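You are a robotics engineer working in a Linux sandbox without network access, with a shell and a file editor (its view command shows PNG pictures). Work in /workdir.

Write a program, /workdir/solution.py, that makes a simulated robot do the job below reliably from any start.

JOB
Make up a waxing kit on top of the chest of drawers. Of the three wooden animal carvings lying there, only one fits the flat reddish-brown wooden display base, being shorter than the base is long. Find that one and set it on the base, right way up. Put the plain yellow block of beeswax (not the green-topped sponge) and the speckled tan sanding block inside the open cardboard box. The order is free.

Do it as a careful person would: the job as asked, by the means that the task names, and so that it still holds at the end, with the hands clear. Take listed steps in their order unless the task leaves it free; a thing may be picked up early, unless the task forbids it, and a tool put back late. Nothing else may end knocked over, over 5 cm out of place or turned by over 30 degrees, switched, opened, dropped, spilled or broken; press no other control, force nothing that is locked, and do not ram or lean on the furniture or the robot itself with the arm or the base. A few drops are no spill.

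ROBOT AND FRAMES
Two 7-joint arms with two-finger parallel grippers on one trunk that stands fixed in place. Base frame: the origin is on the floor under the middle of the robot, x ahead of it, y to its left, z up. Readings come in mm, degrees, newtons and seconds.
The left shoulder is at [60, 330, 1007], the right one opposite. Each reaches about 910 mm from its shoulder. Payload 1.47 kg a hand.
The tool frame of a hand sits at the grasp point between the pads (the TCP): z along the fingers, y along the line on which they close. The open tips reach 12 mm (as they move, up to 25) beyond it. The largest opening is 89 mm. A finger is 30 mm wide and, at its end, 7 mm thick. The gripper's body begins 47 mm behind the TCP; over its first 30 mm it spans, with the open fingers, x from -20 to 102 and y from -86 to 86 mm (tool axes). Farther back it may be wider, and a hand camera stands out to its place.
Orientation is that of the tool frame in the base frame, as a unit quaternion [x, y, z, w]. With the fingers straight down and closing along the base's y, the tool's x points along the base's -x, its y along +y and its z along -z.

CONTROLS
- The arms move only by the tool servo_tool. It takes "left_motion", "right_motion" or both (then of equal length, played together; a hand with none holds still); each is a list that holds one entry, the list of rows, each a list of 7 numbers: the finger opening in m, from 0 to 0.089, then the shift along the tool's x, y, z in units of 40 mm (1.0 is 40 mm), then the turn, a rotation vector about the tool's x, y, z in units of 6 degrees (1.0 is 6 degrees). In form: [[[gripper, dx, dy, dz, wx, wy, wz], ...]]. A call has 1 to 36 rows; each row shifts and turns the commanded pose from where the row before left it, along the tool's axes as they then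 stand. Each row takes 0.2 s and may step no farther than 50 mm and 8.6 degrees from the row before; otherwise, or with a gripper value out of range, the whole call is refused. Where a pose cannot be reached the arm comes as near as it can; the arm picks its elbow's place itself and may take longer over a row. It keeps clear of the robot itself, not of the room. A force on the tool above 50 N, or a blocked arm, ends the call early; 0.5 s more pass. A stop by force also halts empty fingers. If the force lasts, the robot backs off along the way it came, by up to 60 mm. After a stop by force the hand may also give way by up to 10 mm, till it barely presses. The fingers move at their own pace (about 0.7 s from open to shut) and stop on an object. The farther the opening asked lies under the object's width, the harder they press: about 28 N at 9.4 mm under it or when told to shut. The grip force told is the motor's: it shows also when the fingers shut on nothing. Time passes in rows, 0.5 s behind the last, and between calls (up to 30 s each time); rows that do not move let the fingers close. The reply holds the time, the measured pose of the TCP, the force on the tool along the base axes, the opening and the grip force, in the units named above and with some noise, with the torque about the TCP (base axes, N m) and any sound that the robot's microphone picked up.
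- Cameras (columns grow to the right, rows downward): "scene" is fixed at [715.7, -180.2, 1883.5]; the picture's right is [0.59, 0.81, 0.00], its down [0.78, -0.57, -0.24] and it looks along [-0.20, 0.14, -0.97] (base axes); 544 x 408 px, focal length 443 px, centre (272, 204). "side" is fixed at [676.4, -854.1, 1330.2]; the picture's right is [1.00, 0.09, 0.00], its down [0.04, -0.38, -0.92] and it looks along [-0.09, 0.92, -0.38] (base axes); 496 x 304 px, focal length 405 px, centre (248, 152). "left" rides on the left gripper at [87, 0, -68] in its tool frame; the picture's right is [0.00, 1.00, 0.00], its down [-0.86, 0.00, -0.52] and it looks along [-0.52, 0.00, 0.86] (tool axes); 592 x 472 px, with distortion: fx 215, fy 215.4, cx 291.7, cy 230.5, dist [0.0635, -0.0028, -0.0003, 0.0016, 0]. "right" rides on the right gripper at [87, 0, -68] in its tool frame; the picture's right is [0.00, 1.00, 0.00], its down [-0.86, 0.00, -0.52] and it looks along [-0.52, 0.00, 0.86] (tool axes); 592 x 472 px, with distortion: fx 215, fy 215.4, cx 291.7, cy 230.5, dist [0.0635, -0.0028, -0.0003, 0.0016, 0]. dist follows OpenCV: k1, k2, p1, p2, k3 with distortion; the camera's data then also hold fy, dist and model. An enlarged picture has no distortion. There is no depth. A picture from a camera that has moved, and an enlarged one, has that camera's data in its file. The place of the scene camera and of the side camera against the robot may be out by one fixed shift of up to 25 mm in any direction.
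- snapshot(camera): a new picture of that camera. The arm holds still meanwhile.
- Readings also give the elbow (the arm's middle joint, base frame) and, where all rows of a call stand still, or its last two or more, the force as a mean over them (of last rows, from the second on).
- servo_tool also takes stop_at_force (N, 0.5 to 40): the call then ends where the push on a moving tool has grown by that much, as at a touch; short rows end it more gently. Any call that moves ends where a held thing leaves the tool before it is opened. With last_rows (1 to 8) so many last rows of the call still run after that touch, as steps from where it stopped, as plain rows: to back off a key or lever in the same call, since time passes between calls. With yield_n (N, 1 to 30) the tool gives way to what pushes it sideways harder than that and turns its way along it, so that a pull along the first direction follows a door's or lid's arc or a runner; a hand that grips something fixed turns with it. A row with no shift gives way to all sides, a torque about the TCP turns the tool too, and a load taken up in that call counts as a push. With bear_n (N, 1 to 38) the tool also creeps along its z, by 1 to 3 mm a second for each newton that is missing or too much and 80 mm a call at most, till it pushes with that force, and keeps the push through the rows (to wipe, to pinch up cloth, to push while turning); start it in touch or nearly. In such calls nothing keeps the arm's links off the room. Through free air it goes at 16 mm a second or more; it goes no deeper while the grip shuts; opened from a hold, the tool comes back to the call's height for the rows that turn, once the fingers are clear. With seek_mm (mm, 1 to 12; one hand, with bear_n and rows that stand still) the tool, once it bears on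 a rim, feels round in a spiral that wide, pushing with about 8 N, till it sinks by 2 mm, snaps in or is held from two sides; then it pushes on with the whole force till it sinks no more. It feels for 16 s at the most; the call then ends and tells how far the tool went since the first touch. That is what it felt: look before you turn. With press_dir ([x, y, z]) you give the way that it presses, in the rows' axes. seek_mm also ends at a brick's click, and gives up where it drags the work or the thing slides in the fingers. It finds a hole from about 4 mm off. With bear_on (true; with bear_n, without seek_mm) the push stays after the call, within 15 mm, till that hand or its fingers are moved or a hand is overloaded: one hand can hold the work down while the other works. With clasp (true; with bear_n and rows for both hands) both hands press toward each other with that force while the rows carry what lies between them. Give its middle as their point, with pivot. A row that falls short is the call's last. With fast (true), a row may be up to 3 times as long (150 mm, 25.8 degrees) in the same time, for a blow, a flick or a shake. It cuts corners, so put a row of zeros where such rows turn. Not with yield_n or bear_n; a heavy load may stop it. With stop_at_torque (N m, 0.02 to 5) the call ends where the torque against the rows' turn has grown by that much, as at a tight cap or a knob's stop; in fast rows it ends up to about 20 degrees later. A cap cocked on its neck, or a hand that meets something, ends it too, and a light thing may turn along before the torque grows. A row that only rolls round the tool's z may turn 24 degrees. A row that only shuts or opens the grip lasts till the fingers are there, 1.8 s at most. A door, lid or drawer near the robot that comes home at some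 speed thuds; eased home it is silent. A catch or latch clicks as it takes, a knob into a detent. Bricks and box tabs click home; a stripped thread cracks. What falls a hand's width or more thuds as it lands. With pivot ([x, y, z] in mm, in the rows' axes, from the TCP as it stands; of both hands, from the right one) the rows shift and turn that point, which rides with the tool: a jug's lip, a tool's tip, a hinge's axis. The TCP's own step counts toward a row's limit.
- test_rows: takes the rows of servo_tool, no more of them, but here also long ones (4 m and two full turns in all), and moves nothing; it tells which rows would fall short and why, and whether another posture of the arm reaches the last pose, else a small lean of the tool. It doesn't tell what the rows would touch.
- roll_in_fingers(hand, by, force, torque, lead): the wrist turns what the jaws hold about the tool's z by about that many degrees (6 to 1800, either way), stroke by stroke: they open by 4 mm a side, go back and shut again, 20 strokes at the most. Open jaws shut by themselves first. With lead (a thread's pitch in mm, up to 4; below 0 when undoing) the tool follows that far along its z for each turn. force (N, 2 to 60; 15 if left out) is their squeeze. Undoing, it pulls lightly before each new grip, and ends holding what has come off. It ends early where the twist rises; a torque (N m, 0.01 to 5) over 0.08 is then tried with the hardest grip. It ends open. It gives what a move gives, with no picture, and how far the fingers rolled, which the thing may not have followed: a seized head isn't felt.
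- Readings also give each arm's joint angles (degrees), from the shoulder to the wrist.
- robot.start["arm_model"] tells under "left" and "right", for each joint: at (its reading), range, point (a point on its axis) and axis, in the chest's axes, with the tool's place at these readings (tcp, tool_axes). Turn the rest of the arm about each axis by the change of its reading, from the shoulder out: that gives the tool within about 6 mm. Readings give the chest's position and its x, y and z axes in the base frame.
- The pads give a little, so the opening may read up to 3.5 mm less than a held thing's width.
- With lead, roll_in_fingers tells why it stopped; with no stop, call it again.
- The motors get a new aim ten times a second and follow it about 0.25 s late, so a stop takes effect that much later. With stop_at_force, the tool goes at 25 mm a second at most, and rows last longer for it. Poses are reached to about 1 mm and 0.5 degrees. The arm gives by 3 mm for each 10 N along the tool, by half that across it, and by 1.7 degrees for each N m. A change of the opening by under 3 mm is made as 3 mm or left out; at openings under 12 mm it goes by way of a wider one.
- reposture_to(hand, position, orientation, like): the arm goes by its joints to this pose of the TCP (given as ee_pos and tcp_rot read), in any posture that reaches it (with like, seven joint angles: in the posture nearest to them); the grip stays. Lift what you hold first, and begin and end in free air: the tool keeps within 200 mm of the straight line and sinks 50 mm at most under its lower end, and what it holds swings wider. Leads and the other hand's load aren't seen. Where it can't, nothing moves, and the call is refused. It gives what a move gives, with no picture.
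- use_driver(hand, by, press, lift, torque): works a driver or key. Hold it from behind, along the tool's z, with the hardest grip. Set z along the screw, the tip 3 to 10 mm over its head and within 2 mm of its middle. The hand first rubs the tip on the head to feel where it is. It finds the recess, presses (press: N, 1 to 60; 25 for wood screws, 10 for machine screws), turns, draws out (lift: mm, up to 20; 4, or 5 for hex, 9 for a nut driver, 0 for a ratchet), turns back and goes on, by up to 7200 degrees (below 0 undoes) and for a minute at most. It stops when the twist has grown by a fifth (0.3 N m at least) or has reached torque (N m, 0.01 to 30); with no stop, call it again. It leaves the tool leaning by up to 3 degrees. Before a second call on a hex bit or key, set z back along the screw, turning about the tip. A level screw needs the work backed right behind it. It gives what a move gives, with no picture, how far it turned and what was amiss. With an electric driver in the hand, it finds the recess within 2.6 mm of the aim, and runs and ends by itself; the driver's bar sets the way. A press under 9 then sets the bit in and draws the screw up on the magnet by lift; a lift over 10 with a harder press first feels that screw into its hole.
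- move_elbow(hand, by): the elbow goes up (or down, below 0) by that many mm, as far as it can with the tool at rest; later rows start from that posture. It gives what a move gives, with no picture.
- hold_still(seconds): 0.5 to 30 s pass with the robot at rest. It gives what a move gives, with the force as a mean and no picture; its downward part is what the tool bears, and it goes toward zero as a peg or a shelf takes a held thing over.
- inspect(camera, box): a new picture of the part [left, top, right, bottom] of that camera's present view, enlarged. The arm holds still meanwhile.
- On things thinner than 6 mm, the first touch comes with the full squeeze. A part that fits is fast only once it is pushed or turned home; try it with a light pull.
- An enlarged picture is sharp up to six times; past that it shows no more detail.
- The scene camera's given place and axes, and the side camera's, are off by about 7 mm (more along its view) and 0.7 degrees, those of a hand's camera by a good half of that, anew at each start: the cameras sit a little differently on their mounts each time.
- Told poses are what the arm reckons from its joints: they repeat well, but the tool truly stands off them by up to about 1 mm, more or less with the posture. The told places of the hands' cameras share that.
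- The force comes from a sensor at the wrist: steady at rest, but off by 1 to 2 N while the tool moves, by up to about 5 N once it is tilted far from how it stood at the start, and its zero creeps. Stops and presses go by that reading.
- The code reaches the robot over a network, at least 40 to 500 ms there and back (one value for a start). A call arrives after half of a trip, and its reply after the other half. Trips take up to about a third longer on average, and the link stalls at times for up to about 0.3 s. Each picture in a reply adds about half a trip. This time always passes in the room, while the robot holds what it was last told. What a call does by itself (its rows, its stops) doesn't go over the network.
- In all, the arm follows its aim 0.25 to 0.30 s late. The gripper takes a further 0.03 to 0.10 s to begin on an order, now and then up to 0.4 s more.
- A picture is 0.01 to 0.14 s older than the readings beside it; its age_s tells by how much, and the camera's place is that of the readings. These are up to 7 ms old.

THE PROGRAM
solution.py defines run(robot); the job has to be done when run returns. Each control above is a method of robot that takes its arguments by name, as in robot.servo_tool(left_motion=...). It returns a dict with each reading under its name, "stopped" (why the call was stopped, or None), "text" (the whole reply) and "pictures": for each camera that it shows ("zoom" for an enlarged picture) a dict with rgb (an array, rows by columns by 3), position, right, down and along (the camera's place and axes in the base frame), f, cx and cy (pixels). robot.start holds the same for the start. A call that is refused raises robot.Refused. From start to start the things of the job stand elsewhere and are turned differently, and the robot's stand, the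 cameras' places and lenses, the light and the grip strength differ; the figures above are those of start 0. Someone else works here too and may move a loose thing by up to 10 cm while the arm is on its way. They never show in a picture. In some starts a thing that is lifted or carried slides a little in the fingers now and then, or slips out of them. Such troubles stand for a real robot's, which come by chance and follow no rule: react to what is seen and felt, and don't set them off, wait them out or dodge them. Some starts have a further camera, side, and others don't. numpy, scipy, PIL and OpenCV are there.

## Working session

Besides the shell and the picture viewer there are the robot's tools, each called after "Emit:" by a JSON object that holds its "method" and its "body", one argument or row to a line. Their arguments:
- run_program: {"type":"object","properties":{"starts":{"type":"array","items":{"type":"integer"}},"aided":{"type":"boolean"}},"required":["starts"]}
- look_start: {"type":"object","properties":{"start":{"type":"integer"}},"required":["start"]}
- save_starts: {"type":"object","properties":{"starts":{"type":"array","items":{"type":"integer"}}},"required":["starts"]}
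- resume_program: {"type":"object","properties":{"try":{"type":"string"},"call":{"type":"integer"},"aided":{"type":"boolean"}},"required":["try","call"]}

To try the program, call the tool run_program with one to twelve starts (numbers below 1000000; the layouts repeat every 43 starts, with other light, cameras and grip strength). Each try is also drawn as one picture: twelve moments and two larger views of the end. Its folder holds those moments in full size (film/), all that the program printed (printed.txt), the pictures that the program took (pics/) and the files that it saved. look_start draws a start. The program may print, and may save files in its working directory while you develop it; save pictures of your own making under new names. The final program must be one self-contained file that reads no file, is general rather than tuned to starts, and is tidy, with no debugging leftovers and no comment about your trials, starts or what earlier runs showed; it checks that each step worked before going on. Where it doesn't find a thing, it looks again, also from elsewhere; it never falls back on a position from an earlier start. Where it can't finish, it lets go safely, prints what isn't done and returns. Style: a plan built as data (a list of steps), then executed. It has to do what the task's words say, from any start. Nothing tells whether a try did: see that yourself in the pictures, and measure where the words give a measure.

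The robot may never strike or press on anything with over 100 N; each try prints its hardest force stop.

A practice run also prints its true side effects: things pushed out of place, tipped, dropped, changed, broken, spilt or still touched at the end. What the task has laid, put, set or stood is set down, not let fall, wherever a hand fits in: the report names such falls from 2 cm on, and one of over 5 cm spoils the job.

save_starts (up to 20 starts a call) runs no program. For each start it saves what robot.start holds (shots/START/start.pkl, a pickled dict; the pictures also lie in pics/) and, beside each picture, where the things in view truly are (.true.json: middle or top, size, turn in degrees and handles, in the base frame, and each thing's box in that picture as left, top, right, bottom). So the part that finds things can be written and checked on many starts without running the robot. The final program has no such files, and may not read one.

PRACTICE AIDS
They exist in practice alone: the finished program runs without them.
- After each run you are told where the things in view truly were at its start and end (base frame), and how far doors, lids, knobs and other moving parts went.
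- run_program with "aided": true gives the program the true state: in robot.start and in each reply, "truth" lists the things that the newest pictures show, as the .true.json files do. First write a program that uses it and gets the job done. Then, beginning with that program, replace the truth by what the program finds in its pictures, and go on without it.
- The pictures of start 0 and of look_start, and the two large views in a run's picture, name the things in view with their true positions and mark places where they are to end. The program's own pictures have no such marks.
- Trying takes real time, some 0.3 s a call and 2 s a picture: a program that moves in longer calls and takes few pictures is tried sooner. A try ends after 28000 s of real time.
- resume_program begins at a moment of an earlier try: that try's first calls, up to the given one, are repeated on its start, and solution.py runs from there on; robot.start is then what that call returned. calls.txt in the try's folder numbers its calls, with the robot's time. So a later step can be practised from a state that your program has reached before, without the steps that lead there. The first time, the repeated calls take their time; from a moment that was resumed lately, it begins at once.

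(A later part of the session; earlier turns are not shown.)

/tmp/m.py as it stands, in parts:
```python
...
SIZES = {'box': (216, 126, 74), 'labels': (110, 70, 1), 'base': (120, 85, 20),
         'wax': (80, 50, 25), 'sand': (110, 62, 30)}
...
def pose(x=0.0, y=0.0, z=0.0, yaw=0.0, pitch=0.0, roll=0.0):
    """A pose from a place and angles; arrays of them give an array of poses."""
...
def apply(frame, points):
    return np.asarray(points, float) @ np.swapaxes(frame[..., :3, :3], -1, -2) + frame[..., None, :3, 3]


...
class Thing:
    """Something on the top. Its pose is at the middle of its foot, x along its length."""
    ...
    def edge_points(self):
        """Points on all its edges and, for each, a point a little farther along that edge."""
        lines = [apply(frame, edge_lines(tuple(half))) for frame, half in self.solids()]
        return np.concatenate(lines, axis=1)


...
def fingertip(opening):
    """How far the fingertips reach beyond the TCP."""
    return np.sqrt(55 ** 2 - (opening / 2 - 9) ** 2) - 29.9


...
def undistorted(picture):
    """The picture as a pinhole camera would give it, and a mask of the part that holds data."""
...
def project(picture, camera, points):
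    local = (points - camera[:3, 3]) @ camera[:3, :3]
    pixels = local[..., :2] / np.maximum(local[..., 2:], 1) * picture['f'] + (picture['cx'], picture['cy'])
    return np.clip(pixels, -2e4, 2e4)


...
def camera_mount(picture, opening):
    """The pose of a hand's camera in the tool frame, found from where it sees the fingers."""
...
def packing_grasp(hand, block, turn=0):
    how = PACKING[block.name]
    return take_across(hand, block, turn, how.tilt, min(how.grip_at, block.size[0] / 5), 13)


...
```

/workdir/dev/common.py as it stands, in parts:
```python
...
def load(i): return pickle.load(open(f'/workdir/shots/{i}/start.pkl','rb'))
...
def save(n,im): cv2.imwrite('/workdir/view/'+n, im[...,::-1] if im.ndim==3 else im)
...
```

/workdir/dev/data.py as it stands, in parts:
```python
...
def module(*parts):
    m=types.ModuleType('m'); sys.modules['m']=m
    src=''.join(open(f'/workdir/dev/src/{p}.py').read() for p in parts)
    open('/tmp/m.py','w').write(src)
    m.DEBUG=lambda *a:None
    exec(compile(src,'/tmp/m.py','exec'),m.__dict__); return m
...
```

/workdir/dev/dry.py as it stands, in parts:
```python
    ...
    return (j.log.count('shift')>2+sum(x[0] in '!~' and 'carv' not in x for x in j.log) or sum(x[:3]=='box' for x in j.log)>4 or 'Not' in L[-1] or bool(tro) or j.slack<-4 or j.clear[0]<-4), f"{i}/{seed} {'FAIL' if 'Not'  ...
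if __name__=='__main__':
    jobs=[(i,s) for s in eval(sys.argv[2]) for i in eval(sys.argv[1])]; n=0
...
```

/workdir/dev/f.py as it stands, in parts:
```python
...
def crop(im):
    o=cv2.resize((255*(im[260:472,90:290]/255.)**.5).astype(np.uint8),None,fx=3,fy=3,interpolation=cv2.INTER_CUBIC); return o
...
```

View /tmp/w.png

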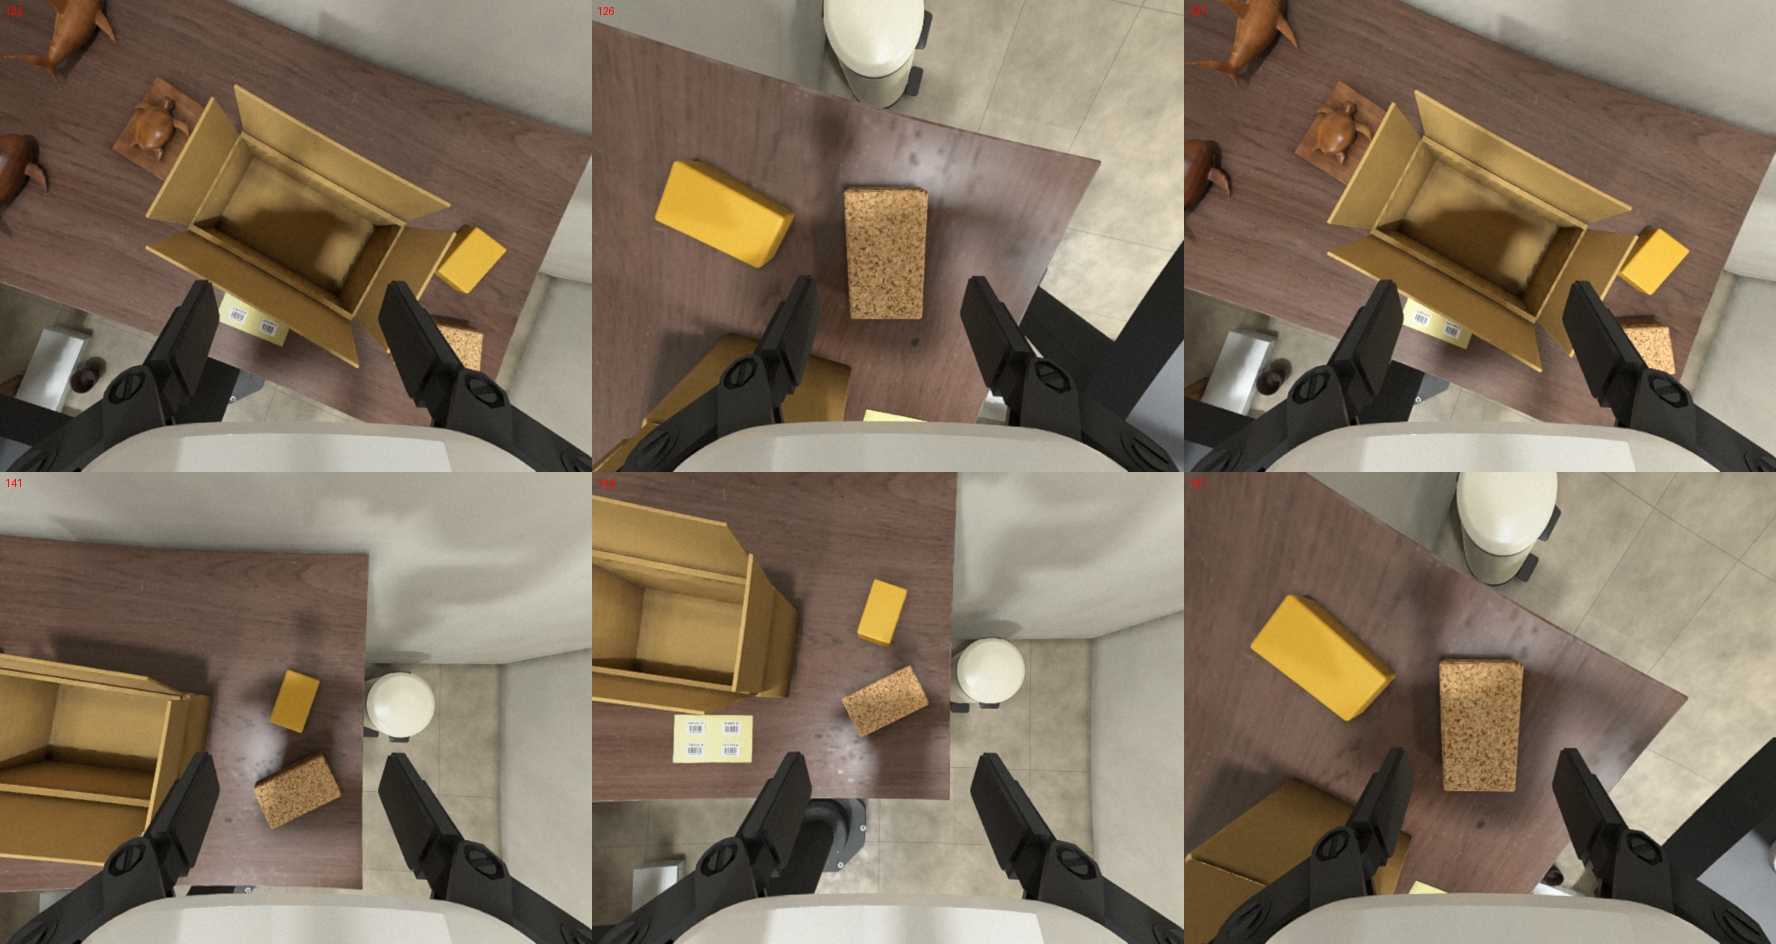

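```bash
cd /workdir/runs/040_start12571; python - <<'E'
from PIL import Image, ImageDraw
import json
ns=['154','162','165','169']
W=Image.new('RGB',(592*2,472*2))
for k,n in enumerate(ns):
    im=Image.open(f'pics/{n}_right.png').convert('RGB'); ImageDraw.Draw(im).text((5,5),n,fill=(255,0,0)); W.paste(im,(592*(k%2),472*(k//2)))
    print(n,json.load(open(f'pics/{n}_right.json'))['position'])
W.save('/tmp/w.png')
E
```

```text
154 [760.6, -33.7, 1158.3]
162 [735.8, -71.2, 1187.8]
165 [767.7, -312.6, 1187.9]
169 [738.7, -71.3, 1189.1]
```

View /tmp/w.png

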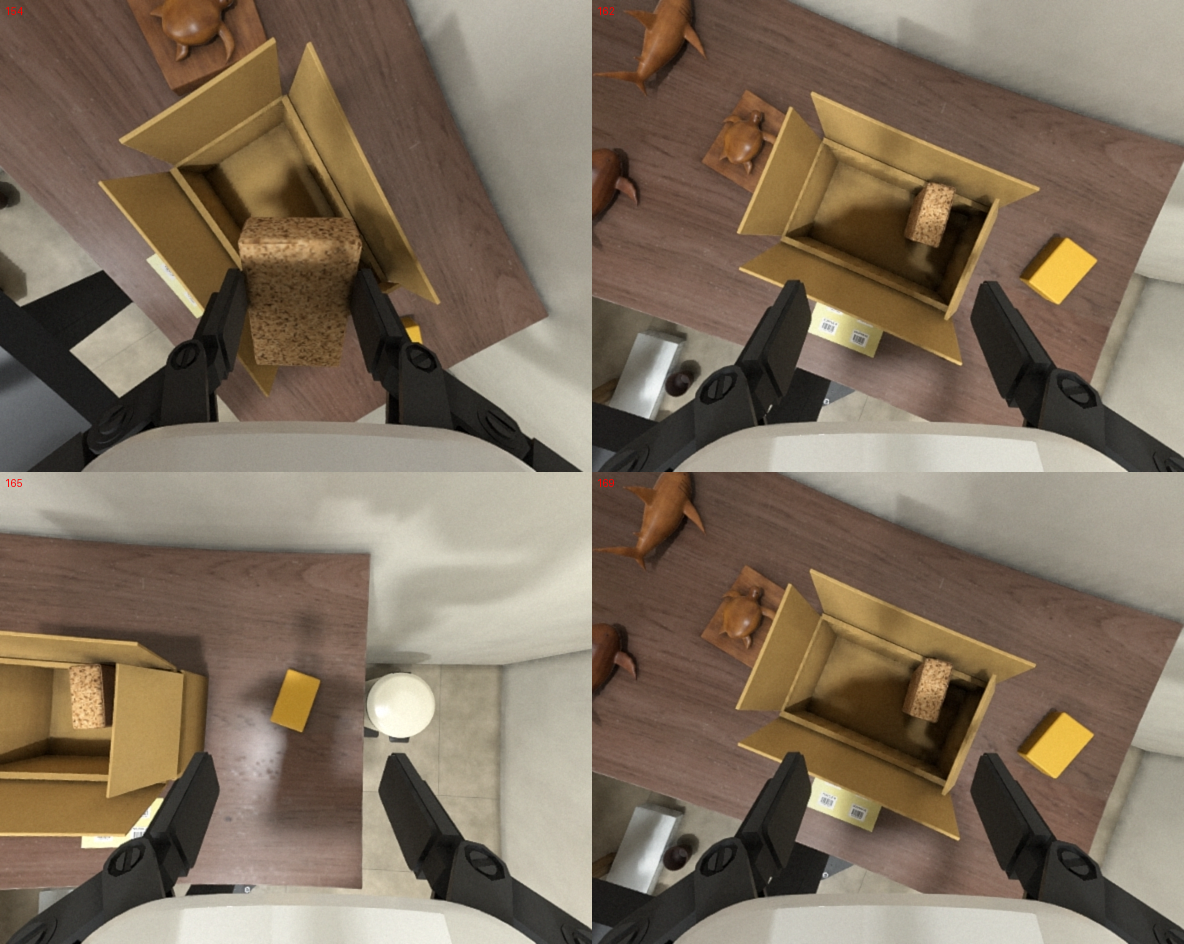

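```bash
cd /workdir/dev; cat > t_heldpics.py <<'E'
import glob,json,sys,numpy as np
from PIL import Image, ImageDraw
out=[]
for r in sorted(sum((glob.glob(f'/workdir/runs/{p}*') for p in sys.argv[1:]),[])):
    for f in sorted(glob.glob(r+'/pics/*_right.png')+glob.glob(r+'/pics/*_left.png')):
        im=np.array(Image.open(f).convert('RGB')).astype(float)
        # fingers closed on something: dark at the finger place for a 62 mm grip
        if im[300:330,222:234].mean()<55 and im[300:330,362:374].mean()<55 and im[290:305,196:206].mean()>50 and im[290:330,270:320].mean()>45 and im[290:330,270:320,0].std()>7:
            c=Image.open(f).convert('RGB').crop((190,130,410,430)); ImageDraw.Draw(c).text((2,2),r.split('start')[1]+' '+f.split('/')[-1][:3],fill=(0,255,0)); out.append(c)
print(len(out))
n=9; W=Image.new('RGB',(220*n,300*((len(out)+n-1)//n)))
for k,c in enumerate(out): W.paste(c,(220*(k%n),300*(k//n)))
W.save('/tmp/w.png')
E
python t_heldpics.py 038 040
```

```text
49
```

View /tmp/w.png

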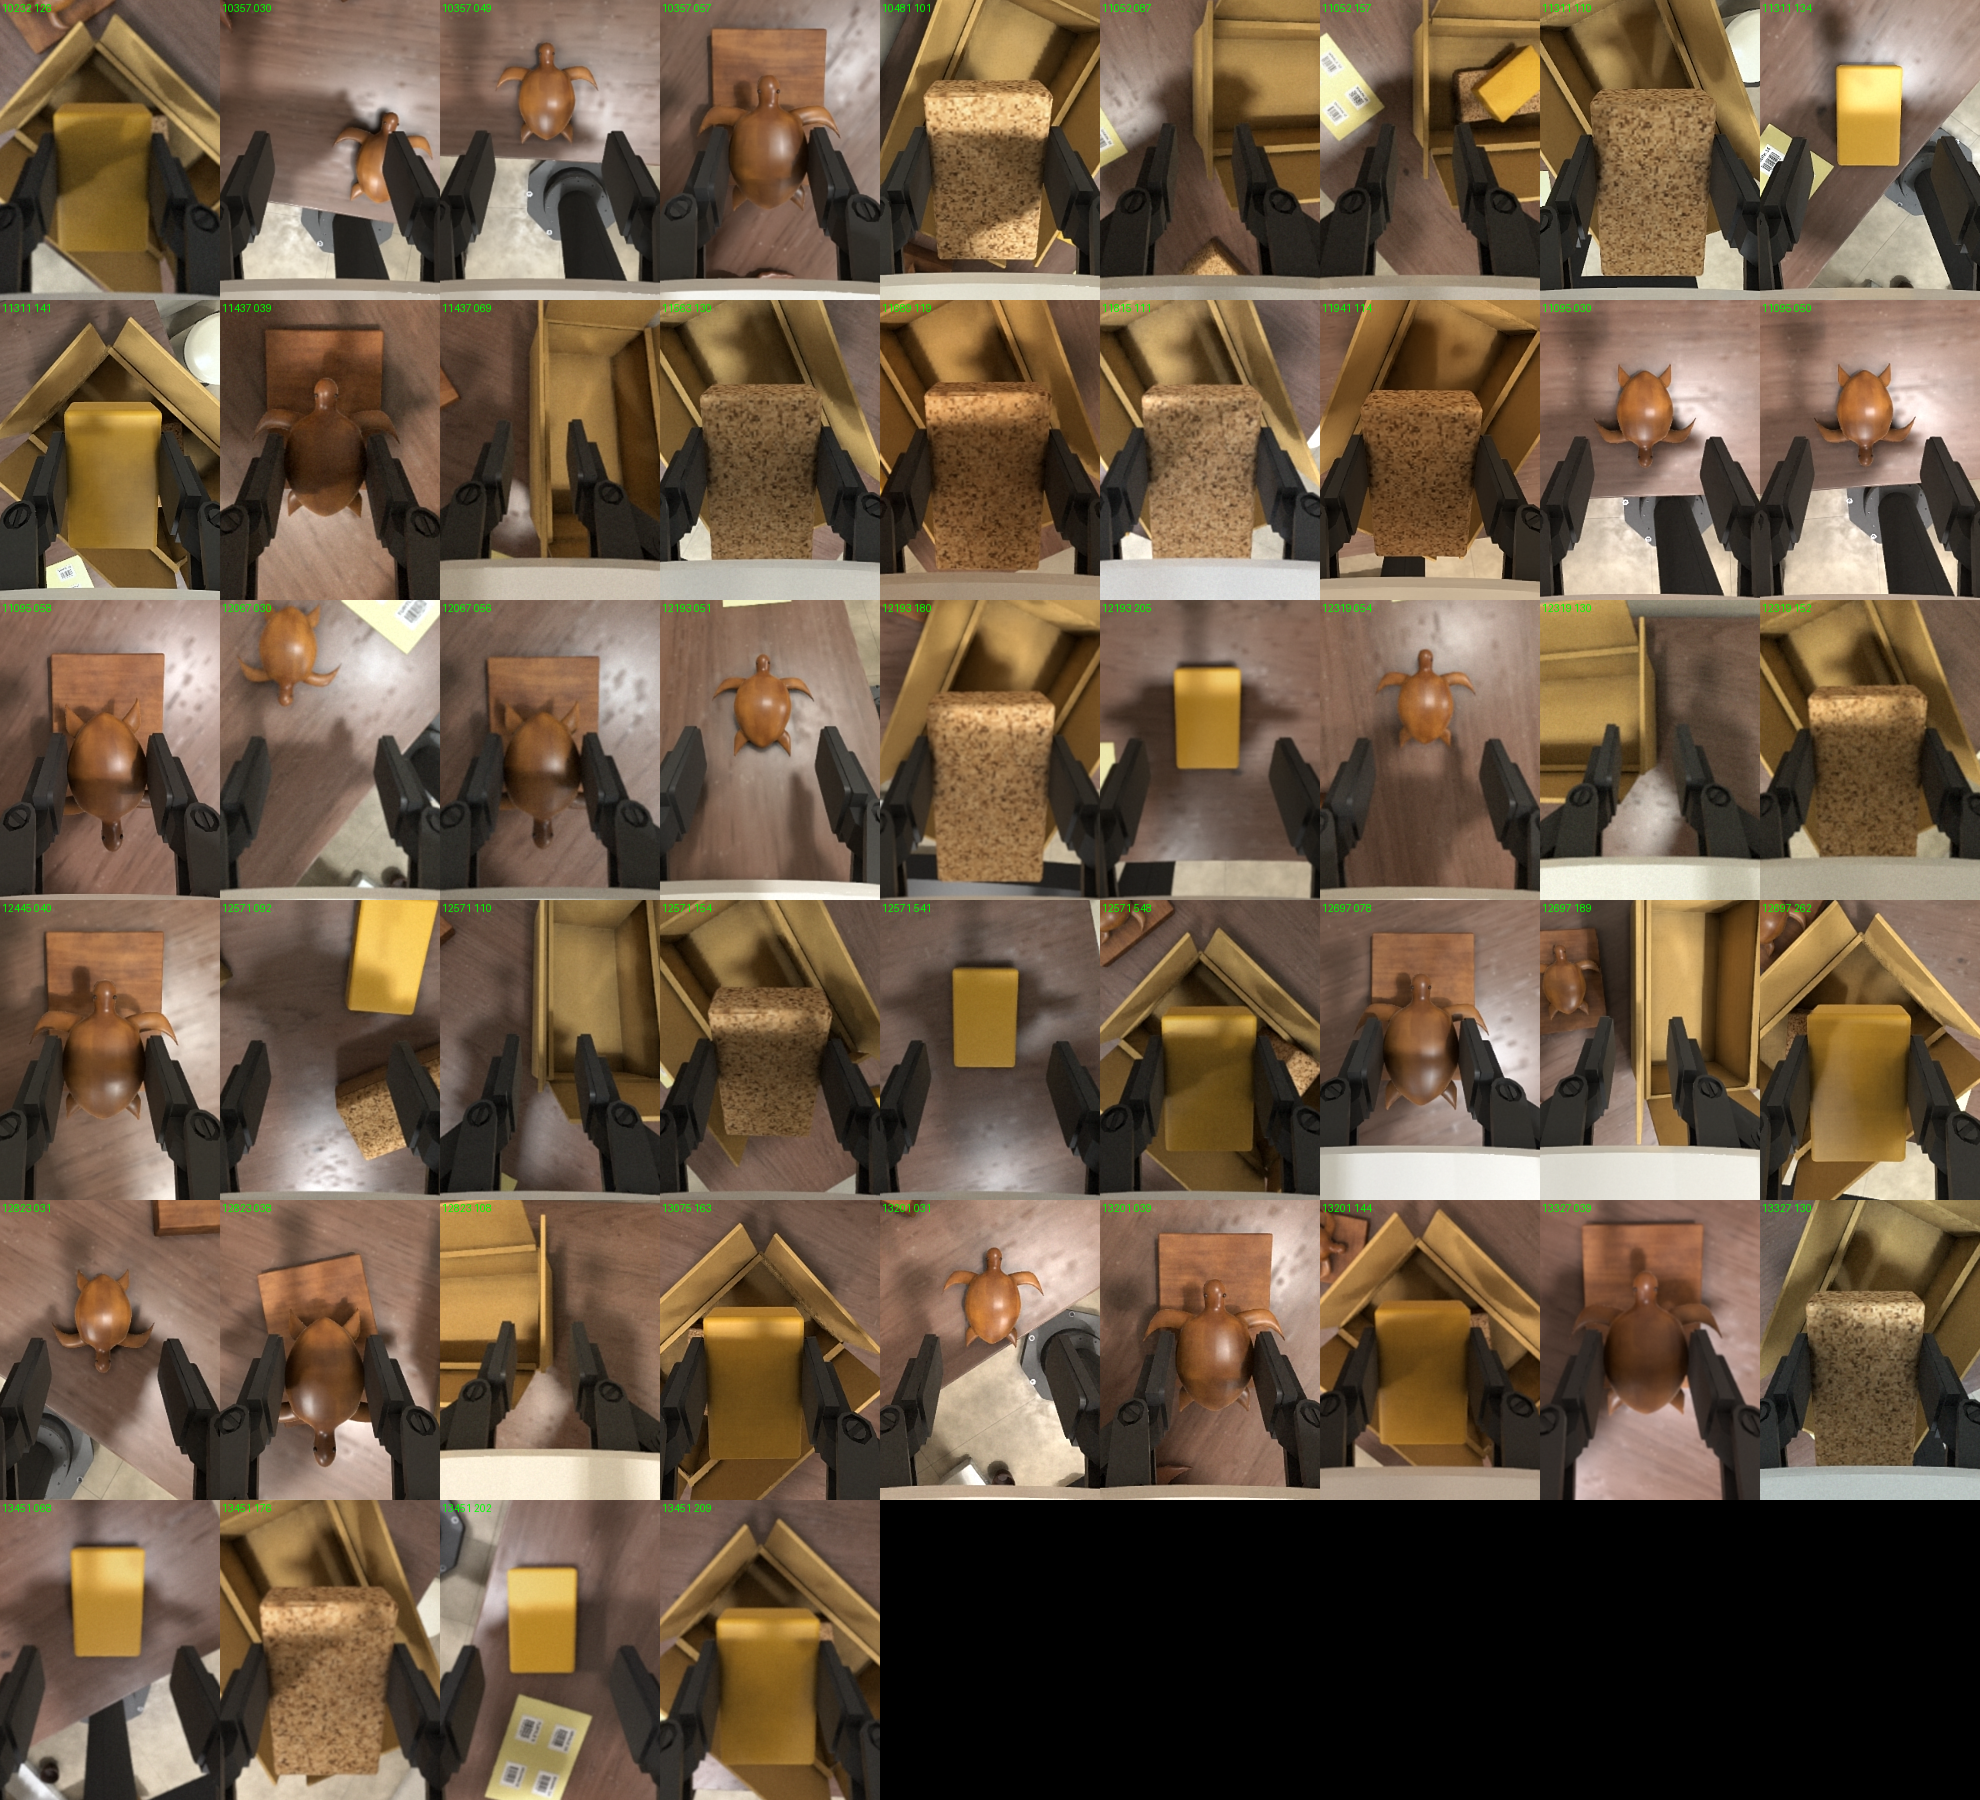

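```bash
cd /workdir; cat > solution.py <<'E'
def run(robot):
    r = robot.snapshot(camera='scene')
    for t in r.get('truth', ()):
        if 'sanding' in t['name'] or 'mailer' in t['name']: print({k: v for k, v in t.items() if k != 'box'})
    robot.inspect(camera='scene', box=[130, 180, 400, 400])
    robot.snapshot(camera='right')
E
```

```text
(no output)
```

Emit:
{"method": "resume_program", "body": {
  "try": "040_start12571",
  "call": 126,
  "aided": true
}}

```text
start 12571: the program ran to its end; ended at 231 s after 3 calls; force stops 0; side effects: mailer was pushed out of place; sander was dropped, not set down; sanding block was let fall 8 cm into its place; picture: runs/041_start12571/film.png
truly, at the start (base frame, mm): wooden turtle carving middle [589.0, 127.0, 872.0], turned 34.0 degrees; sanded display base middle [785.0, 156.0, 870.0], turned -101.0 degrees; beeswax block middle [751.0, -261.0, 872.0], turned -13.0 degrees; small mailer box top [853.0, -83.0, 863.0], turned -151.0 degrees; sanding block middle [646.0, -310.0, 875.0], turned 104.0 degrees; dolphin price label middle [572.0, -89.0, 861.0], turned -90.0 degrees; turtle price label middle [572.0, -39.0, 861.0], turned -90.0 degrees; pasteboard of price labels middle [588.0, -64.0, 861.0], turned 0.0 degrees; shark price label middle [604.0, -89.0, 861.0], turned -90.0 degrees; whale price label middle [604.0, -39.0, 861.0], turned -90.0 degrees; small mailer box second short flap middle [751.0, -139.0, 968.0], turned to 102.0 degrees (shut 0.0, open 110.0)
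truly, at the end (base frame, mm): wooden turtle carving middle [784.0, 157.0, 892.0], turned -7.0 degrees; sanded display base middle [785.0, 156.0, 870.0], turned -101.0 degrees; beeswax block middle [775.0, -313.0, 872.0], turned -18.0 degrees; small mailer box top [728.0, -71.0, 863.0], turned -98.0 degrees; sanding block middle [647.0, -296.0, 875.0], turned 122.0 degrees; small mailer box second short flap middle [713.0, -187.0, 968.0], turned to 102.0 degrees (shut 0.0, open 110.0); small mailer box front long flap middle [656.0, -61.0, 973.0], turned to 105.5 degrees (shut 0.0, open 110.0); small mailer box back long flap middle [798.0, -80.0, 973.0], turned to 100.1 degrees (shut 0.0, open 110.0); shark price label middle [604.0, -89.0, 861.0], turned -90.0 degrees; dolphin price label middle [572.0, -89.0, 861.0], turned -90.0 degrees; small mailer box middle [728.0, -71.0, 897.0], turned -98.0 degrees; pasteboard of price labels middle [588.0, -64.0, 861.0], turned 0.0 degrees; whale price label middle [604.0, -39.0, 861.0], turned -90.0 degrees; turtle price label middle [572.0, -39.0, 861.0], turned -90.0 degrees; small mailer box first short flap middle [743.0, 42.0, 969.0], turned to 98.0 degrees (shut 0.0, open 110.0)
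truly, parts that move: small mailer box second short flap turns from 0 (shut) to 110 (open) degrees: 102 at the start, 102 to 102 on the way, 102 at the end; small mailer box front long flap turns from 0 (shut) to 110 (open) degrees: 104 at the start, 97.5 to 105.5 on the way, 105.5 at the end; small mailer box back long flap turns from 0 (shut) to 110 (open) degrees: 100 at the start, 100 to 100.1 on the way, 100.1 at the end; small mailer box first short flap turns from 0 (shut) to 110 (open) degrees: 98 at the start, 98 to 98 on the way, 98 at the end; top chest drawer slides from 0 (shut) to 393 (open) mm: 0 at the start, 0 to 0 on the way, 0 at the end; second chest drawer slides from 0 (shut) to 393 (open) mm: 0 at the start, 0 to 0 on the way, 0 at the end
{'name': 'small mailer box', 'top': [728.0, -71.0, 863.0], 'size': [210.0, 120.0], 'yaw': -98.0}
{'name': 'sanding block', 'centre': [647.0, -296.0, 875.0], 'size': [110.0, 62.0, 30.0], 'yaw': 122.0, 'tilt': 0, 'foot_top_z': [860.0, 890.0]}
{'name': 'small mailer box second short flap', 'centre': [713.0, -187.0, 968.0], 'handles': [[712.0, -191.0, 991.0]], 'moves': 'turns', 'axis': [0.99, -0.13, 0.0], 'pivot': [714.0, -180.0, 937.0], 'now': 102.0, 'shut_open': [0.0, 110.0]}
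{'name': 'small mailer box front long flap', 'centre': [656.0, -61.0, 973.0], 'handles': [[649.0, -61.0, 995.0]], 'moves': 'turns', 'axis': [-0.13, -0.99, 0.0], 'pivot': [664.0, -62.0, 942.0], 'now': 105.5, 'shut_open': [0.0, 110.0]}
{'name': 'small mailer box back long flap', 'centre': [798.0, -80.0, 973.0], 'handles': [[802.0, -81.0, 996.0]], 'moves': 'turns', 'axis': [0.13, 0.99, 0.0], 'pivot': [793.0, -80.0, 942.0], 'now': 100.1, 'shut_open': [0.0, 110.0]}
{'name': 'small mailer box', 'centre': [728.0, -71.0, 897.0], 'size': [220.0, 130.0, 75.0], 'yaw': -98.0, 'tilt': 0, 'foot_top_z': [860.0, 935.0]}
{'name': 'small mailer box first short flap', 'centre': [743.0, 42.0, 969.0], 'handles': [[744.0, 46.0, 992.0]], 'moves': 'turns', 'axis': [-0.99, 0.13, 0.0], 'pivot': [743.0, 38.0, 937.0], 'now': 98.0, 'shut_open': [0.0, 110.0]}
```

```bash
cd /workdir; cp dev/final_v6.py solution.py; ls runs | tail -2; ls runs/$(ls runs | tail -1)/pics | tail
```

```text
040_start13451
041_start12571
156_scene.json
156_scene.png
157_zoom.json
157_zoom.png
158_right.json
158_right.png
```

```bash
cd /workdir/dev; sed -n 1,140p src/b_see.py
```

```text
# ---------------------------------------------------------------- pictures

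def undistorted(picture):
    """The picture as a pinhole camera would give it, and a mask of the part that holds data."""
    rgb = np.dstack([picture['rgb'], np.ones(picture['rgb'].shape[:2])]).astype(np.float32)
    if 'dist' in picture:
        f, cx, cy = picture['f'], picture['cx'], picture['cy']
        lens, pinhole = (np.array([[f, 0, cx], [0, fy, cy], [0, 0, 1]]) for fy in (picture['fy'], f))
        rgb = cv2.undistort(rgb, lens, np.array(picture['dist']), None, pinhole)
    return rgb[..., :3], rgb[..., 3] > 0.99


def project(picture, camera, points):
    local = (points - camera[:3, 3]) @ camera[:3, :3]
    pixels = local[..., :2] / np.maximum(local[..., 2:], 1) * picture['f'] + (picture['cx'], picture['cy'])
    return np.clip(pixels, -2e4, 2e4)


def at_pixels(image, pixels):
    """The image's values at the nearest pixels; its border stands for all that lies beyond."""
    columns = np.clip(pixels[..., 0] + 0.5, 0, image.shape[1] - 1).astype(int)
    return image[np.clip(pixels[..., 1] + 0.5, 0, image.shape[0] - 1).astype(int), columns]


def grown(mask, by):
    return cv2.dilate(mask.astype(np.uint8), cv2.getStructuringElement(cv2.MORPH_ELLIPSE, (2 * by + 1,) * 2)) > 0


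def normals(pixels, pixels_ahead):
    along = pixels_ahead - pixels
    return along[:, ::-1] * (1, -1) / (np.linalg.norm(along, axis=1, keepdims=True) + 1e-9)


def align(image, pixels_of, normal, start, spread, reaches, least_step):
    """Fit parameters so that model points lie where the image falls off along their normals.

    Returns the parameters and, for each point, whether it ends on such an edge.
    """
    def fall(pixels):
        return np.subtract(*(ndimage.map_coordinates(image, np.moveaxis(pixels + side * normal[:, None], -1, 0)[::-1],
                                                     order=1, mode='nearest') for side in (-0.8, 0.8)))

    values, spread = np.array(start, float), np.array(spread, float)
    for reach in reaches:
        pixels, shifts = pixels_of(values), np.arange(-reach, reach + 0.01, 0.25)
        steps = fall(pixels[:, None] + shifts[:, None] * normal[:, None])
        peak = np.maximum(steps - 0.6 * steps.max(1, keepdims=True), 0) + 1e-9
        miss, found = peak @ shifts / peak.sum(1), steps.max(1) > least_step
        jacobian = np.array([((pixels_of(values + 0.01 * unit) - pixels) * normal).sum(1) / 0.01
                             for unit in np.eye(len(values))]).T
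        change = np.zeros(len(values))
        for scale in (reach, reach / 2, reach / 4, 0.5, 0.5):
            weight = found / (1 + ((miss - jacobian @ change) / scale) ** 2) / 0.6 ** 2
            change = np.linalg.solve(jacobian.T @ (jacobian * weight[:, None]) + np.diag(spread ** -2),
                                     jacobian.T @ (weight * miss) - (values - start) / spread ** 2)
        values = values + change
    return values, found & (np.abs(miss - jacobian @ change) < 1.2)


def camera_mount(picture, opening):
    """The pose of a hand's camera in the tool frame, found from where it sees the fingers."""
    edges = [((-9, 0, 10.29), (9, 0, 10.29), 8), ((-14.15, 0, -19), (-14.15, 0, 6), 8),
             ((14, 2.6, 11.59), (14, 5.6, 11.59), 4), ((15.5, 7.47, 7), (15.5, 7.47, -2), 5),
             ((7, 14.81, -5), (7, 14.81, -19), 7)]
    points = np.concatenate([np.linspace(a, b, count) for a, b, count in edges]) + (0, opening / 2, 0)
    ahead = points + np.concatenate([np.tile(np.subtract(b, a) / 100, (count, 1)) for a, b, count in edges])
    points, ahead = np.r_[points, ahead * (1, -1, 1)], np.r_[ahead, points * (1, -1, 1)]
    nominal = pose(86.8, 0, -68, pitch=-31.13) @ pose(yaw=90)

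    def mount(error):
        return pose(*error[:3]) @ nominal @ pose(0, 0, 0, *error[3:])

    normal = normals(project(picture, nominal, points), project(picture, nominal, ahead))
    bright = cv2.GaussianBlur(undistorted(picture)[0].max(2), (0, 0), 0.6) + 10
    shifts = np.array(list(product(np.arange(-15, 15.1, 1.5), repeat=3)))
    pixels = project(picture, nominal, points - shifts[:, None])
    contrast = np.log(at_pixels(bright, pixels - 2.5 * normal) / at_pixels(bright, pixels + 2.5 * normal))
    shift = shifts[np.clip(-contrast, -0.7, 0.7).mean(1).argmax()]
    error, _ = align(-bright, lambda error: project(picture, mount(error), points), normal,
                     np.r_[shift, 0, 0, 0], (8, 8, 8, 0.25, 0.25, 0.25), (6, 4, 3, 2, 2), 6)
    return mount(error)


@dataclass
class Look:
    """How a thing stands out. Colours are log(R/G), log(G/B) and log(G), less those of the bare top."""
    edge: tuple                                # the mix of them that is higher on the thing than round it
    hue: tuple                                 # the bounds of the first less 0.45 of the second: steady in shade
    warmth: tuple                              # the bounds of the second
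    palest: float = -np.inf                    # the least warmth of its palest tenth: white labels have less
    greenest: float = -np.inf                  # the least of the first: the sponge's green top has less


LOOKS = {'box': Look((0, 1, 0), (-0.28, -0.05), (0.18, 2)),
         'labels': Look((-0.8, 0.5, 0.3), (-0.42, -0.14), (-0.3, 0.22)),
         'base': Look((0.3, 0.8, 0), (-0.025, 0.2), (0.13, 0.55)),
         'wax': Look((0, 1, 0), (-0.6, -0.2), (0.2, 2), palest=0.1, greenest=-0.42),
         'sand': Look((0, 1, 0.1), (-0.31, 0.02), (0.1, 0.45), palest=0.05)}
AGAINST_CARD = {'sand': (14, -6.3, 1), 'wax': (-7, 6, 1)}   # mixes that are higher by 1 on a block in the box
AGAINST_WOOD = (0, 9, 0)                       # and on a carving


class View:
    """A picture with its camera's pose, as colours relative to the bare top."""

    def __init__(self, picture, camera=None, hiding=()):
        if camera is None:
            camera = np.eye(4)
            camera[:3] = np.array([picture[key] for key in ('right', 'down', 'along', 'position')]).T
        self.picture, self.camera = picture, camera
        rgb, data = undistorted(picture)
        light = np.log(cv2.GaussianBlur(rgb, (0, 0), 0.9) + 4)
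        colour = np.dstack([light[..., 0] - light[..., 1], light[..., 1] - light[..., 2], light[..., 1]])
        self.seen = ~grown(~np.pad(data[1:-1, 1:-1], 1), 3) & ~grown(self.cover(hiding), 5)
        smooth = cv2.GaussianBlur(colour, (0, 0), 2)
        tint = smooth - np.percentile(smooth[data], 15, axis=0)
        wood = self.seen & (tint[..., 0] > 0.12) & (tint[..., 1] < 0.1 + 0.6 * tint[..., 0])
        bare = np.median(smooth[wood], 0) if wood.sum() > 500 else np.median(smooth[data], 0)
        self.colour, self.smooth = colour - bare, smooth - bare

    def pixels(self, points):
        return project(self.picture, self.camera, points)

    def on_level(self, pixels, height):
        """Where the rays through these pixels meet a level plane."""
        rays = (pixels - (self.picture['cx'], self.picture['cy'])) / self.picture['f']
        rays = np.c_[rays, np.ones(len(rays))] @ self.camera[:3, :3].T
        return self.camera[:2, 3] + rays[:, :2] * (height - self.camera[2, 3]) / np.minimum(rays[:, 2:], -0.05)

    def cover(self, parts, fine=1):
        """The mask of what these convex parts, each given by points, cover in the picture."""
        mask = np.zeros(np.multiply(self.picture['rgb'].shape[:2], fine), np.uint8)
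        for points in parts:
            points = points[(points - self.camera[:3, 3]) @ self.camera[:3, 2] > 5]
            if len(points) > 2:
                hull = cv2.convexHull(np.round(self.pixels(points) * 8 * fine).astype(np.int32))
                cv2.fillConvexPoly(mask, hull, 1, shift=3)
        return mask > 0
```

```bash
cd /workdir/dev; sed -n 140,320p src/b_see.py; cat data.py | head -40; cat ../runs/040_start12571/pics/154_right.json
```

```text
        return mask > 0

    def silhouette(self, *things):
        return self.cover(part for thing in things for part in thing.parts())

    def free_of(self, things):
        return self.seen & ~grown(self.silhouette(*things), 2)

    def shows(self, thing, free):
        """The share of a thing's foot that is in plain view."""
        return at_pixels(free, self.pixels(apply(thing.at, thing.outline()))).mean()

    def doubt(self, thing):
        """How far off a fit may be, which grows with the distance and with the slant of the view."""
        ray = self.camera[:3, 3] - thing.at[:3, 3] - (0, 0, 20)
        return np.linalg.norm(ray) ** 3 / ray[2] ** 2 / 150

    # -- the top

    def top_points(self):
        """The outlines of the large patches that have the top's colour, in the base frame."""
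        bare = self.seen & (np.abs(self.smooth[..., 0]) < 0.08) & (np.abs(self.smooth[..., 1]) < 0.11)
        bare = grown(~grown(~bare, 3), 4)
        outlines = cv2.findContours(bare.astype(np.uint8), cv2.RETR_EXTERNAL, cv2.CHAIN_APPROX_SIMPLE)[0]
        areas = [cv2.contourArea(outline) for outline in outlines]
        large = [outline[:, 0] for outline, area in zip(outlines, areas) if area >= 0.12 * max(areas)]
        return self.on_level(np.concatenate([np.zeros((0, 2)), *large]), TOP)

    # -- things of known shape

    @staticmethod
    def has_colour(name, colours, play=0.05):
        values = np.stack([colours[..., 0] - 0.45 * colours[..., 1], colours[..., 1]], -1)
        low, high = np.transpose([LOOKS[name].hue, LOOKS[name].warmth])
        return ((values + play > low) & (values - play < high)).all(-1) & (colours[..., 0] > LOOKS[name].greenest)

    def search(self, model, places, free):
        """The few poses among the places at which a thing's rims best match the picture."""
        coarse = 1.7 if model.name == 'box' else 1.0
        image = np.where(free, self.colour @ np.float32(LOOKS[model.name].edge), np.nan)
        middles = self.pixels(np.c_[places, np.full(len(places), TOP + model.size[2])])
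        places = places[self.has_colour(model.name, at_pixels(self.smooth, middles)) & at_pixels(free, middles)]
        rims = np.array([model.rims(-5 * coarse), model.rims(5 * coarse)])
        turns = np.arange(0, 180, 7.5 / coarse)
        scores = np.zeros((len(turns), len(places)))
        feet = np.c_[places, np.full(len(places), TOP)][:, None, None, None]
        for row, turn in zip(scores, turns):
            points = feet + rims @ pose(yaw=turn)[:3, :3].T
            inside, outside = np.moveaxis(at_pixels(image, self.pixels(points)).min(2), 1, 0)
            contrast = np.clip((inside - outside) / 0.17, -0.3, 1)
            row[:] = np.nansum(contrast, 1) / np.maximum(np.isfinite(contrast).sum(1), 0.7 * contrast.shape[1])
        best = []
        while len(best) < 3 and scores.size and scores.max() > 0.35:
            turn, place = np.unravel_index(scores.argmax(), scores.shape)
            best.append(replace(model, at=pose(*places[place], TOP, turns[turn])))
            scores[:, np.linalg.norm(places - places[place], axis=1) < 20] = 0
        return best

    def refine(self, thing, free):
        """Fit a thing's silhouette to the picture. Returns it and the share of it that matches."""
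        image = (self.colour @ np.float32(LOOKS[thing.name].edge)).astype(np.float32)
        scale = self.picture['f'] / np.linalg.norm(thing.at[:3, 3] + (0, 0, thing.size[2]) - self.camera[:3, 3])
        spread = (1, 30, 30, 20) + (3, 3, 3, 3) * (thing.name == 'box')   # blur (px), x, y, yaw, flaps

        def moved(change):
            return replace(thing, at=thing.at @ pose(*change[1:3], 0, change[3]),
                           leans=thing.leans + (change[4:] if len(change) > 4 else 0))

        def rim_pixels(change):
            return self.pixels(moved(change).edge_points()[0][used]) + change[0] * normal[used]

        for reaches in ((np.clip(9 * scale, 4, 14), 4), (3, 2)):
            pixels, ahead = (self.pixels(points) for points in thing.edge_points())
            normal, covered = normals(pixels, ahead), self.cover(thing.parts(), fine=4)
            normal[at_pixels(covered, 4 * (pixels + 2 * normal))] *= -1
            inside, near, far = (at_pixels(covered, 4 * (pixels + by * normal)) for by in (-1, 0.5, 4))
            on_rim = inside & ~near & ~far
            used = on_rim & at_pixels(free, pixels + 3 * normal) & at_pixels(free, pixels - 3 * normal)
            if used.sum() < 0.3 * max(on_rim.sum(), 20):
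                return thing, 0.0
            change, matched = align(image, rim_pixels, normal[used], np.zeros(len(spread)), spread, reaches, 0.035)
            thing = moved(change)
        return thing, matched.sum() / max(used.sum(), 0.6 * on_rim.sum()) * self.colour_fits(thing, free)

    def colour_fits(self, thing, free):
        """How well the upper face has the thing's colour, from 0 to 1."""
        face = self.smooth[self.cover([apply(thing.at, thing.rims(-4)[1])]) & free]
        if (len(face) < 20 or self.has_colour(thing.name, face).mean() < 0.5
                or np.percentile(face[:, 1], 10) < LOOKS[thing.name].palest):
            return 0.0
        return 1.0 if self.has_colour(thing.name, np.median(face, 0), play=0) else 0.7

    def trace(self, outline, poses, mix, glints=1):
        """The pose at which a mix of colours falls off best all round an outline, and how well.

        Glints up to that many pixels wide are filled in beforehand.
        """
        outward = np.c_[normals(*(np.roll(outline[:, :2], by, 0) for by in (1, -1))), np.zeros(len(outline))]
        outward *= np.sign(((outline - outline.mean(0)) * outward).sum())
        image = np.where(self.seen, ndimage.grey_closing(self.colour @ np.float32(mix), glints), np.nan)
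        inside, outside = (at_pixels(image, self.pixels(apply(poses, outline + by * outward))) for by in (-3, 2))
        fall = ndimage.uniform_filter1d(np.nan_to_num(inside - outside), 3, axis=1, mode='wrap')
        scores = np.clip(fall, -0.5, 1).mean(1)
        best = np.argmax(scores + 0.1 * np.clip(fall, 1, 3).mean(1))
        return poses[best], scores[best]

    # -- things of any shape

    def blobs(self, top, known):
        """Masks of the patches on the top that are neither bare nor known things."""
        area = self.cover([apply(top.at, top.rims(25).reshape(-1, 3))]) & self.free_of(known)
        warm = self.colour[..., :2] @ np.float32((0.4, 0.8))
        bare = (area & (np.abs(self.colour[..., 0]) < 0.25) & ~grown(warm > 0.1, 3)).astype(np.float32)
        local = cv2.GaussianBlur(warm * bare, (0, 0), 10) / (cv2.GaussianBlur(bare, (0, 0), 10) + 0.02)
        wooden = (warm - np.minimum(local, 0) > 0.15) & (self.colour[..., 0] > -0.08)
        green = self.colour[..., 0] < -0.4
        mask = area & (wooden | green)
        labels, count = ndimage.label(ndimage.binary_fill_holes(~grown(~grown(mask, 2), 2)))
        sizes = np.bincount(labels.ravel())
        return [labels == k for k in range(1, count + 1) if sizes[k] > 60]

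    def footprint(self, blob, height):
        outline = max(cv2.findContours(blob.astype(np.uint8), cv2.RETR_EXTERNAL, cv2.CHAIN_APPROX_NONE)[0], key=len)
        return self.on_level(outline[:, 0].astype(float), TOP + height)

    def as_obstacle(self, blob):
        """The blob as something to keep clear of, or None if it is a mere sliver."""
        outline = self.footprint(blob, 15)
        thing = rectangle('obstacle', outline, OBSTACLE_HEIGHT)
        if cv2.contourArea(np.float32(outline)) < 14 * thing.size[0]:
            return None
        return replace(thing, size=tuple(np.add(thing.size, (10, 10, 0))))

    def as_carving(self, blob):
        """The blob as a wooden carving, measured along its axis of symmetry, or None."""
        outline = self.footprint(blob, CARVING_HEIGHT * 0.4)
        if np.median(self.colour[blob][:, 0]) < 0.04 or not 45 < np.ptp(outline, axis=0).max() < 200:
            return None
        centre, middle = outline.mean(0), 110
        plan = np.zeros((2 * middle + 1,) * 2, np.uint8)
        cv2.fillPoly(plan, [np.round(outline - centre + middle).astype(np.int32)], 1)
        depth = cv2.distanceTransform(plan, cv2.DIST_L2, 5)
        if depth.max() < 17:
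            return None
        inner = np.argwhere(depth > 0.6 * depth.max())[:, ::-1]
        core, lengthwise = inner.mean(0), bearing(np.linalg.eigh(np.cov(inner.T))[1][:, 1])

        def symmetry(turn):
            warp = cv2.getRotationMatrix2D(tuple(core), turn, 1)
            warp[:, 2] += middle - core
            turned = cv2.warpAffine(plan, warp, plan.shape)
            return (turned & turned[::-1]).sum()

        body = pose(*(centre + core - middle), TOP, max(lengthwise + spaced(40, 1.5), key=symmetry))
        local = apply(np.linalg.inv(body), np.c_[outline, np.full(len(outline), TOP)])
        if -local[:, 0].min() > local[:, 0].max():
            body, local = body @ pose(yaw=180), local * (-1, -1, 1)
        ahead = (local[:, 0].min() + local[:, 0].max()) / 2
        size = (np.ptp(local[:, 0]), 2 * np.abs(local[:, 1]).max(), CARVING_HEIGHT)
        return Thing('carving', body @ pose(x=ahead), size, waist=2 * float(depth.max()), grip_at=-ahead,
                     shape=(local - (ahead, 0, -0.4 * CARVING_HEIGHT))[::max(1, len(local) // 50)])


def rectangle(name, points, height):
    """The smallest rectangular thing that holds the points."""
    centre, size, turn = cv2.minAreaRect(np.float32(points))
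    return Thing(name, pose(*centre, TOP, turn + 90 * (size[0] < size[1])), (max(size), min(size), height))


def hand_parts(tool, opening):
    """The fingers and the body of a hand as convex parts, for hiding them in its camera's picture."""
    pad, tip = opening / 2, fingertip(opening)
    finger = [(x, pad + y, tip + z) for x in (-15, 15) for y, z in ((0, 0), (8, 0), (0, -40), (16, -12), (19, -48))]
    knuckle = [(x, y, z) for x in (-13, 13)
               for y, z in ((pad + 3, tip - 40), (pad + 20, tip - 30), (pad + 50, tip - 70), (5, -70))]
    body = [(x, y, z) for x, z in ((26, -47), (34, -85), (-25, -47)) for y in (-55, 55)]
    pairs = [np.multiply(part, (1, side, 1)) for part in (finger, knuckle) for side in (1, -1)]
    return [apply(tool, part) for part in (*pairs, body)]
import sys,glob,pickle,json,numpy as np,cv2,types
from common import *
def module(*parts):
    m=types.ModuleType('m'); sys.modules['m']=m
    src=''.join(open(f'/workdir/dev/src/{p}.py').read() for p in parts)
    open('/tmp/m.py','w').write(src)
    m.DEBUG=lambda *a:None
    exec(compile(src,'/tmp/m.py','exec'),m.__dict__); return m
NAMES={'wooden turtle carving':'carving','sanded display base':'base','beeswax block':'wax','sanding block':'sand','small mailer box':'box','pasteboard of price labels':'card','wooden stock whale carving':'whale','wooden reef shark carving':'shark','dish sponge':'sponge','wooden stock dolphin carving':'dolphin'}
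def tr(truth):
    o={}
    for t in truth:
        n=NAMES.get(t['name'])
        if n and n not in o:
            c=t.get('centre',t.get('top')); s=t.get('size',[0,0,0])
            o[n]=dict(xy=np.array(c[:2]),z=c[2],yaw=t.get('yaw',0)+90*(n=='base'),tilt=t.get('tilt',0),foot=t.get('foot_top_z',[860])[0])
    return o
def runs():
    for f in sorted(glob.glob('/workdir/runs/*/data.pkl')):
        if f.split('/')[-2][:3] in('008','009'): continue
        yield f.split('/')[-2],pickle.load(open(f,'rb'))
{"position": [760.6, -33.7, 1158.3], "right": [0.8356, -0.5461, 0.0595], "down": [-0.5463, -0.8146, 0.1949], "along": [-0.0579, -0.1954, -0.979], "f": 215.0, "cx": 291.7, "cy": 230.5, "fy": 215.4, "dist": [0.0635, -0.0028, -0.0003, 0.0016, 0], "model": "radial", "age_s": 0.023}
```

```bash
cd /workdir/dev; cat > t_droop.py <<'E'
from data import *
from PIL import Image
M=module('a_geom','b_see','b_world','c_plan','d_exec')
def pic(f):
    p=json.load(open(f[:-3]+'json')); p['rgb']=np.array(Image.open(f).convert('RGB')); return p
def held_pose(name,pitch,dx,dz):
    b=M.Thing(name,M.pose(),M.SIZES[name]); g=M.packing_grasp('right',b)
    c=M.apply(g.tool,[(0,0,M.fingertip(g.width)-6)])[0]
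    return b,np.linalg.inv(g.tool)@M.pose(*(c+(dx,0,dz)))@M.pose(pitch=pitch)@M.pose(*-c),g
if __name__=='__main__':
  ims=[]
  for r,n in (('040_start12571','154'),('038_start10481','101'),('038_start11311','110'),('038_start11941','114'),('038_start11563','130'),('040_start13451','178')):
    p=pic(glob.glob(f'/workdir/runs/{r}/pics/{n}_*.png')[0]); hand='right' if glob.glob(f'/workdir/runs/{r}/pics/{n}_right.png') else 'left'
    mount=M.camera_mount(pic(f'/workdir/runs/{r}/pics/000_{hand}.png'),88.8)
    im=M.undistorted(p)[0].astype(np.uint8).copy(); im=cv2.resize(im,None,fx=2,fy=2)
    for pitch,col in ((0,(0,255,0)),(-10,(0,255,255)),(-20,(255,0,0))):
        b,at,g=held_pose('sand',pitch,0,0)
        P=M.apply(at,b.edge_points()[0]); P=P[M.apply(np.linalg.inv(at),P)[:,2]>29]
        for u in M.project(p,mount,P): cv2.circle(im,(int(2*u[0]+1),int(2*u[1]+1)),1,col,-1)
    ims.append(im[360:900,420:780])
  cv2.imwrite('/tmp/w.png',np.hstack(ims)[...,::-1])
E
python t_droop.py
```

```text
Traceback (most recent call last):
  File "/workdir/dev/t_droop.py", line 13, in <module>
    p=pic(glob.glob(f'/workdir/runs/{r}/pics/{n}_*.png')[0]); hand='right' if glob.glob(f'/workdir/runs/{r}/pics/{n}_right.png') else 'left'
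          ~~~~~~~~~~~~~~~~~~~~~~~~~~~~~~~~~~~~~~~~~~~~~~^^^
IndexError: list index out of range
```

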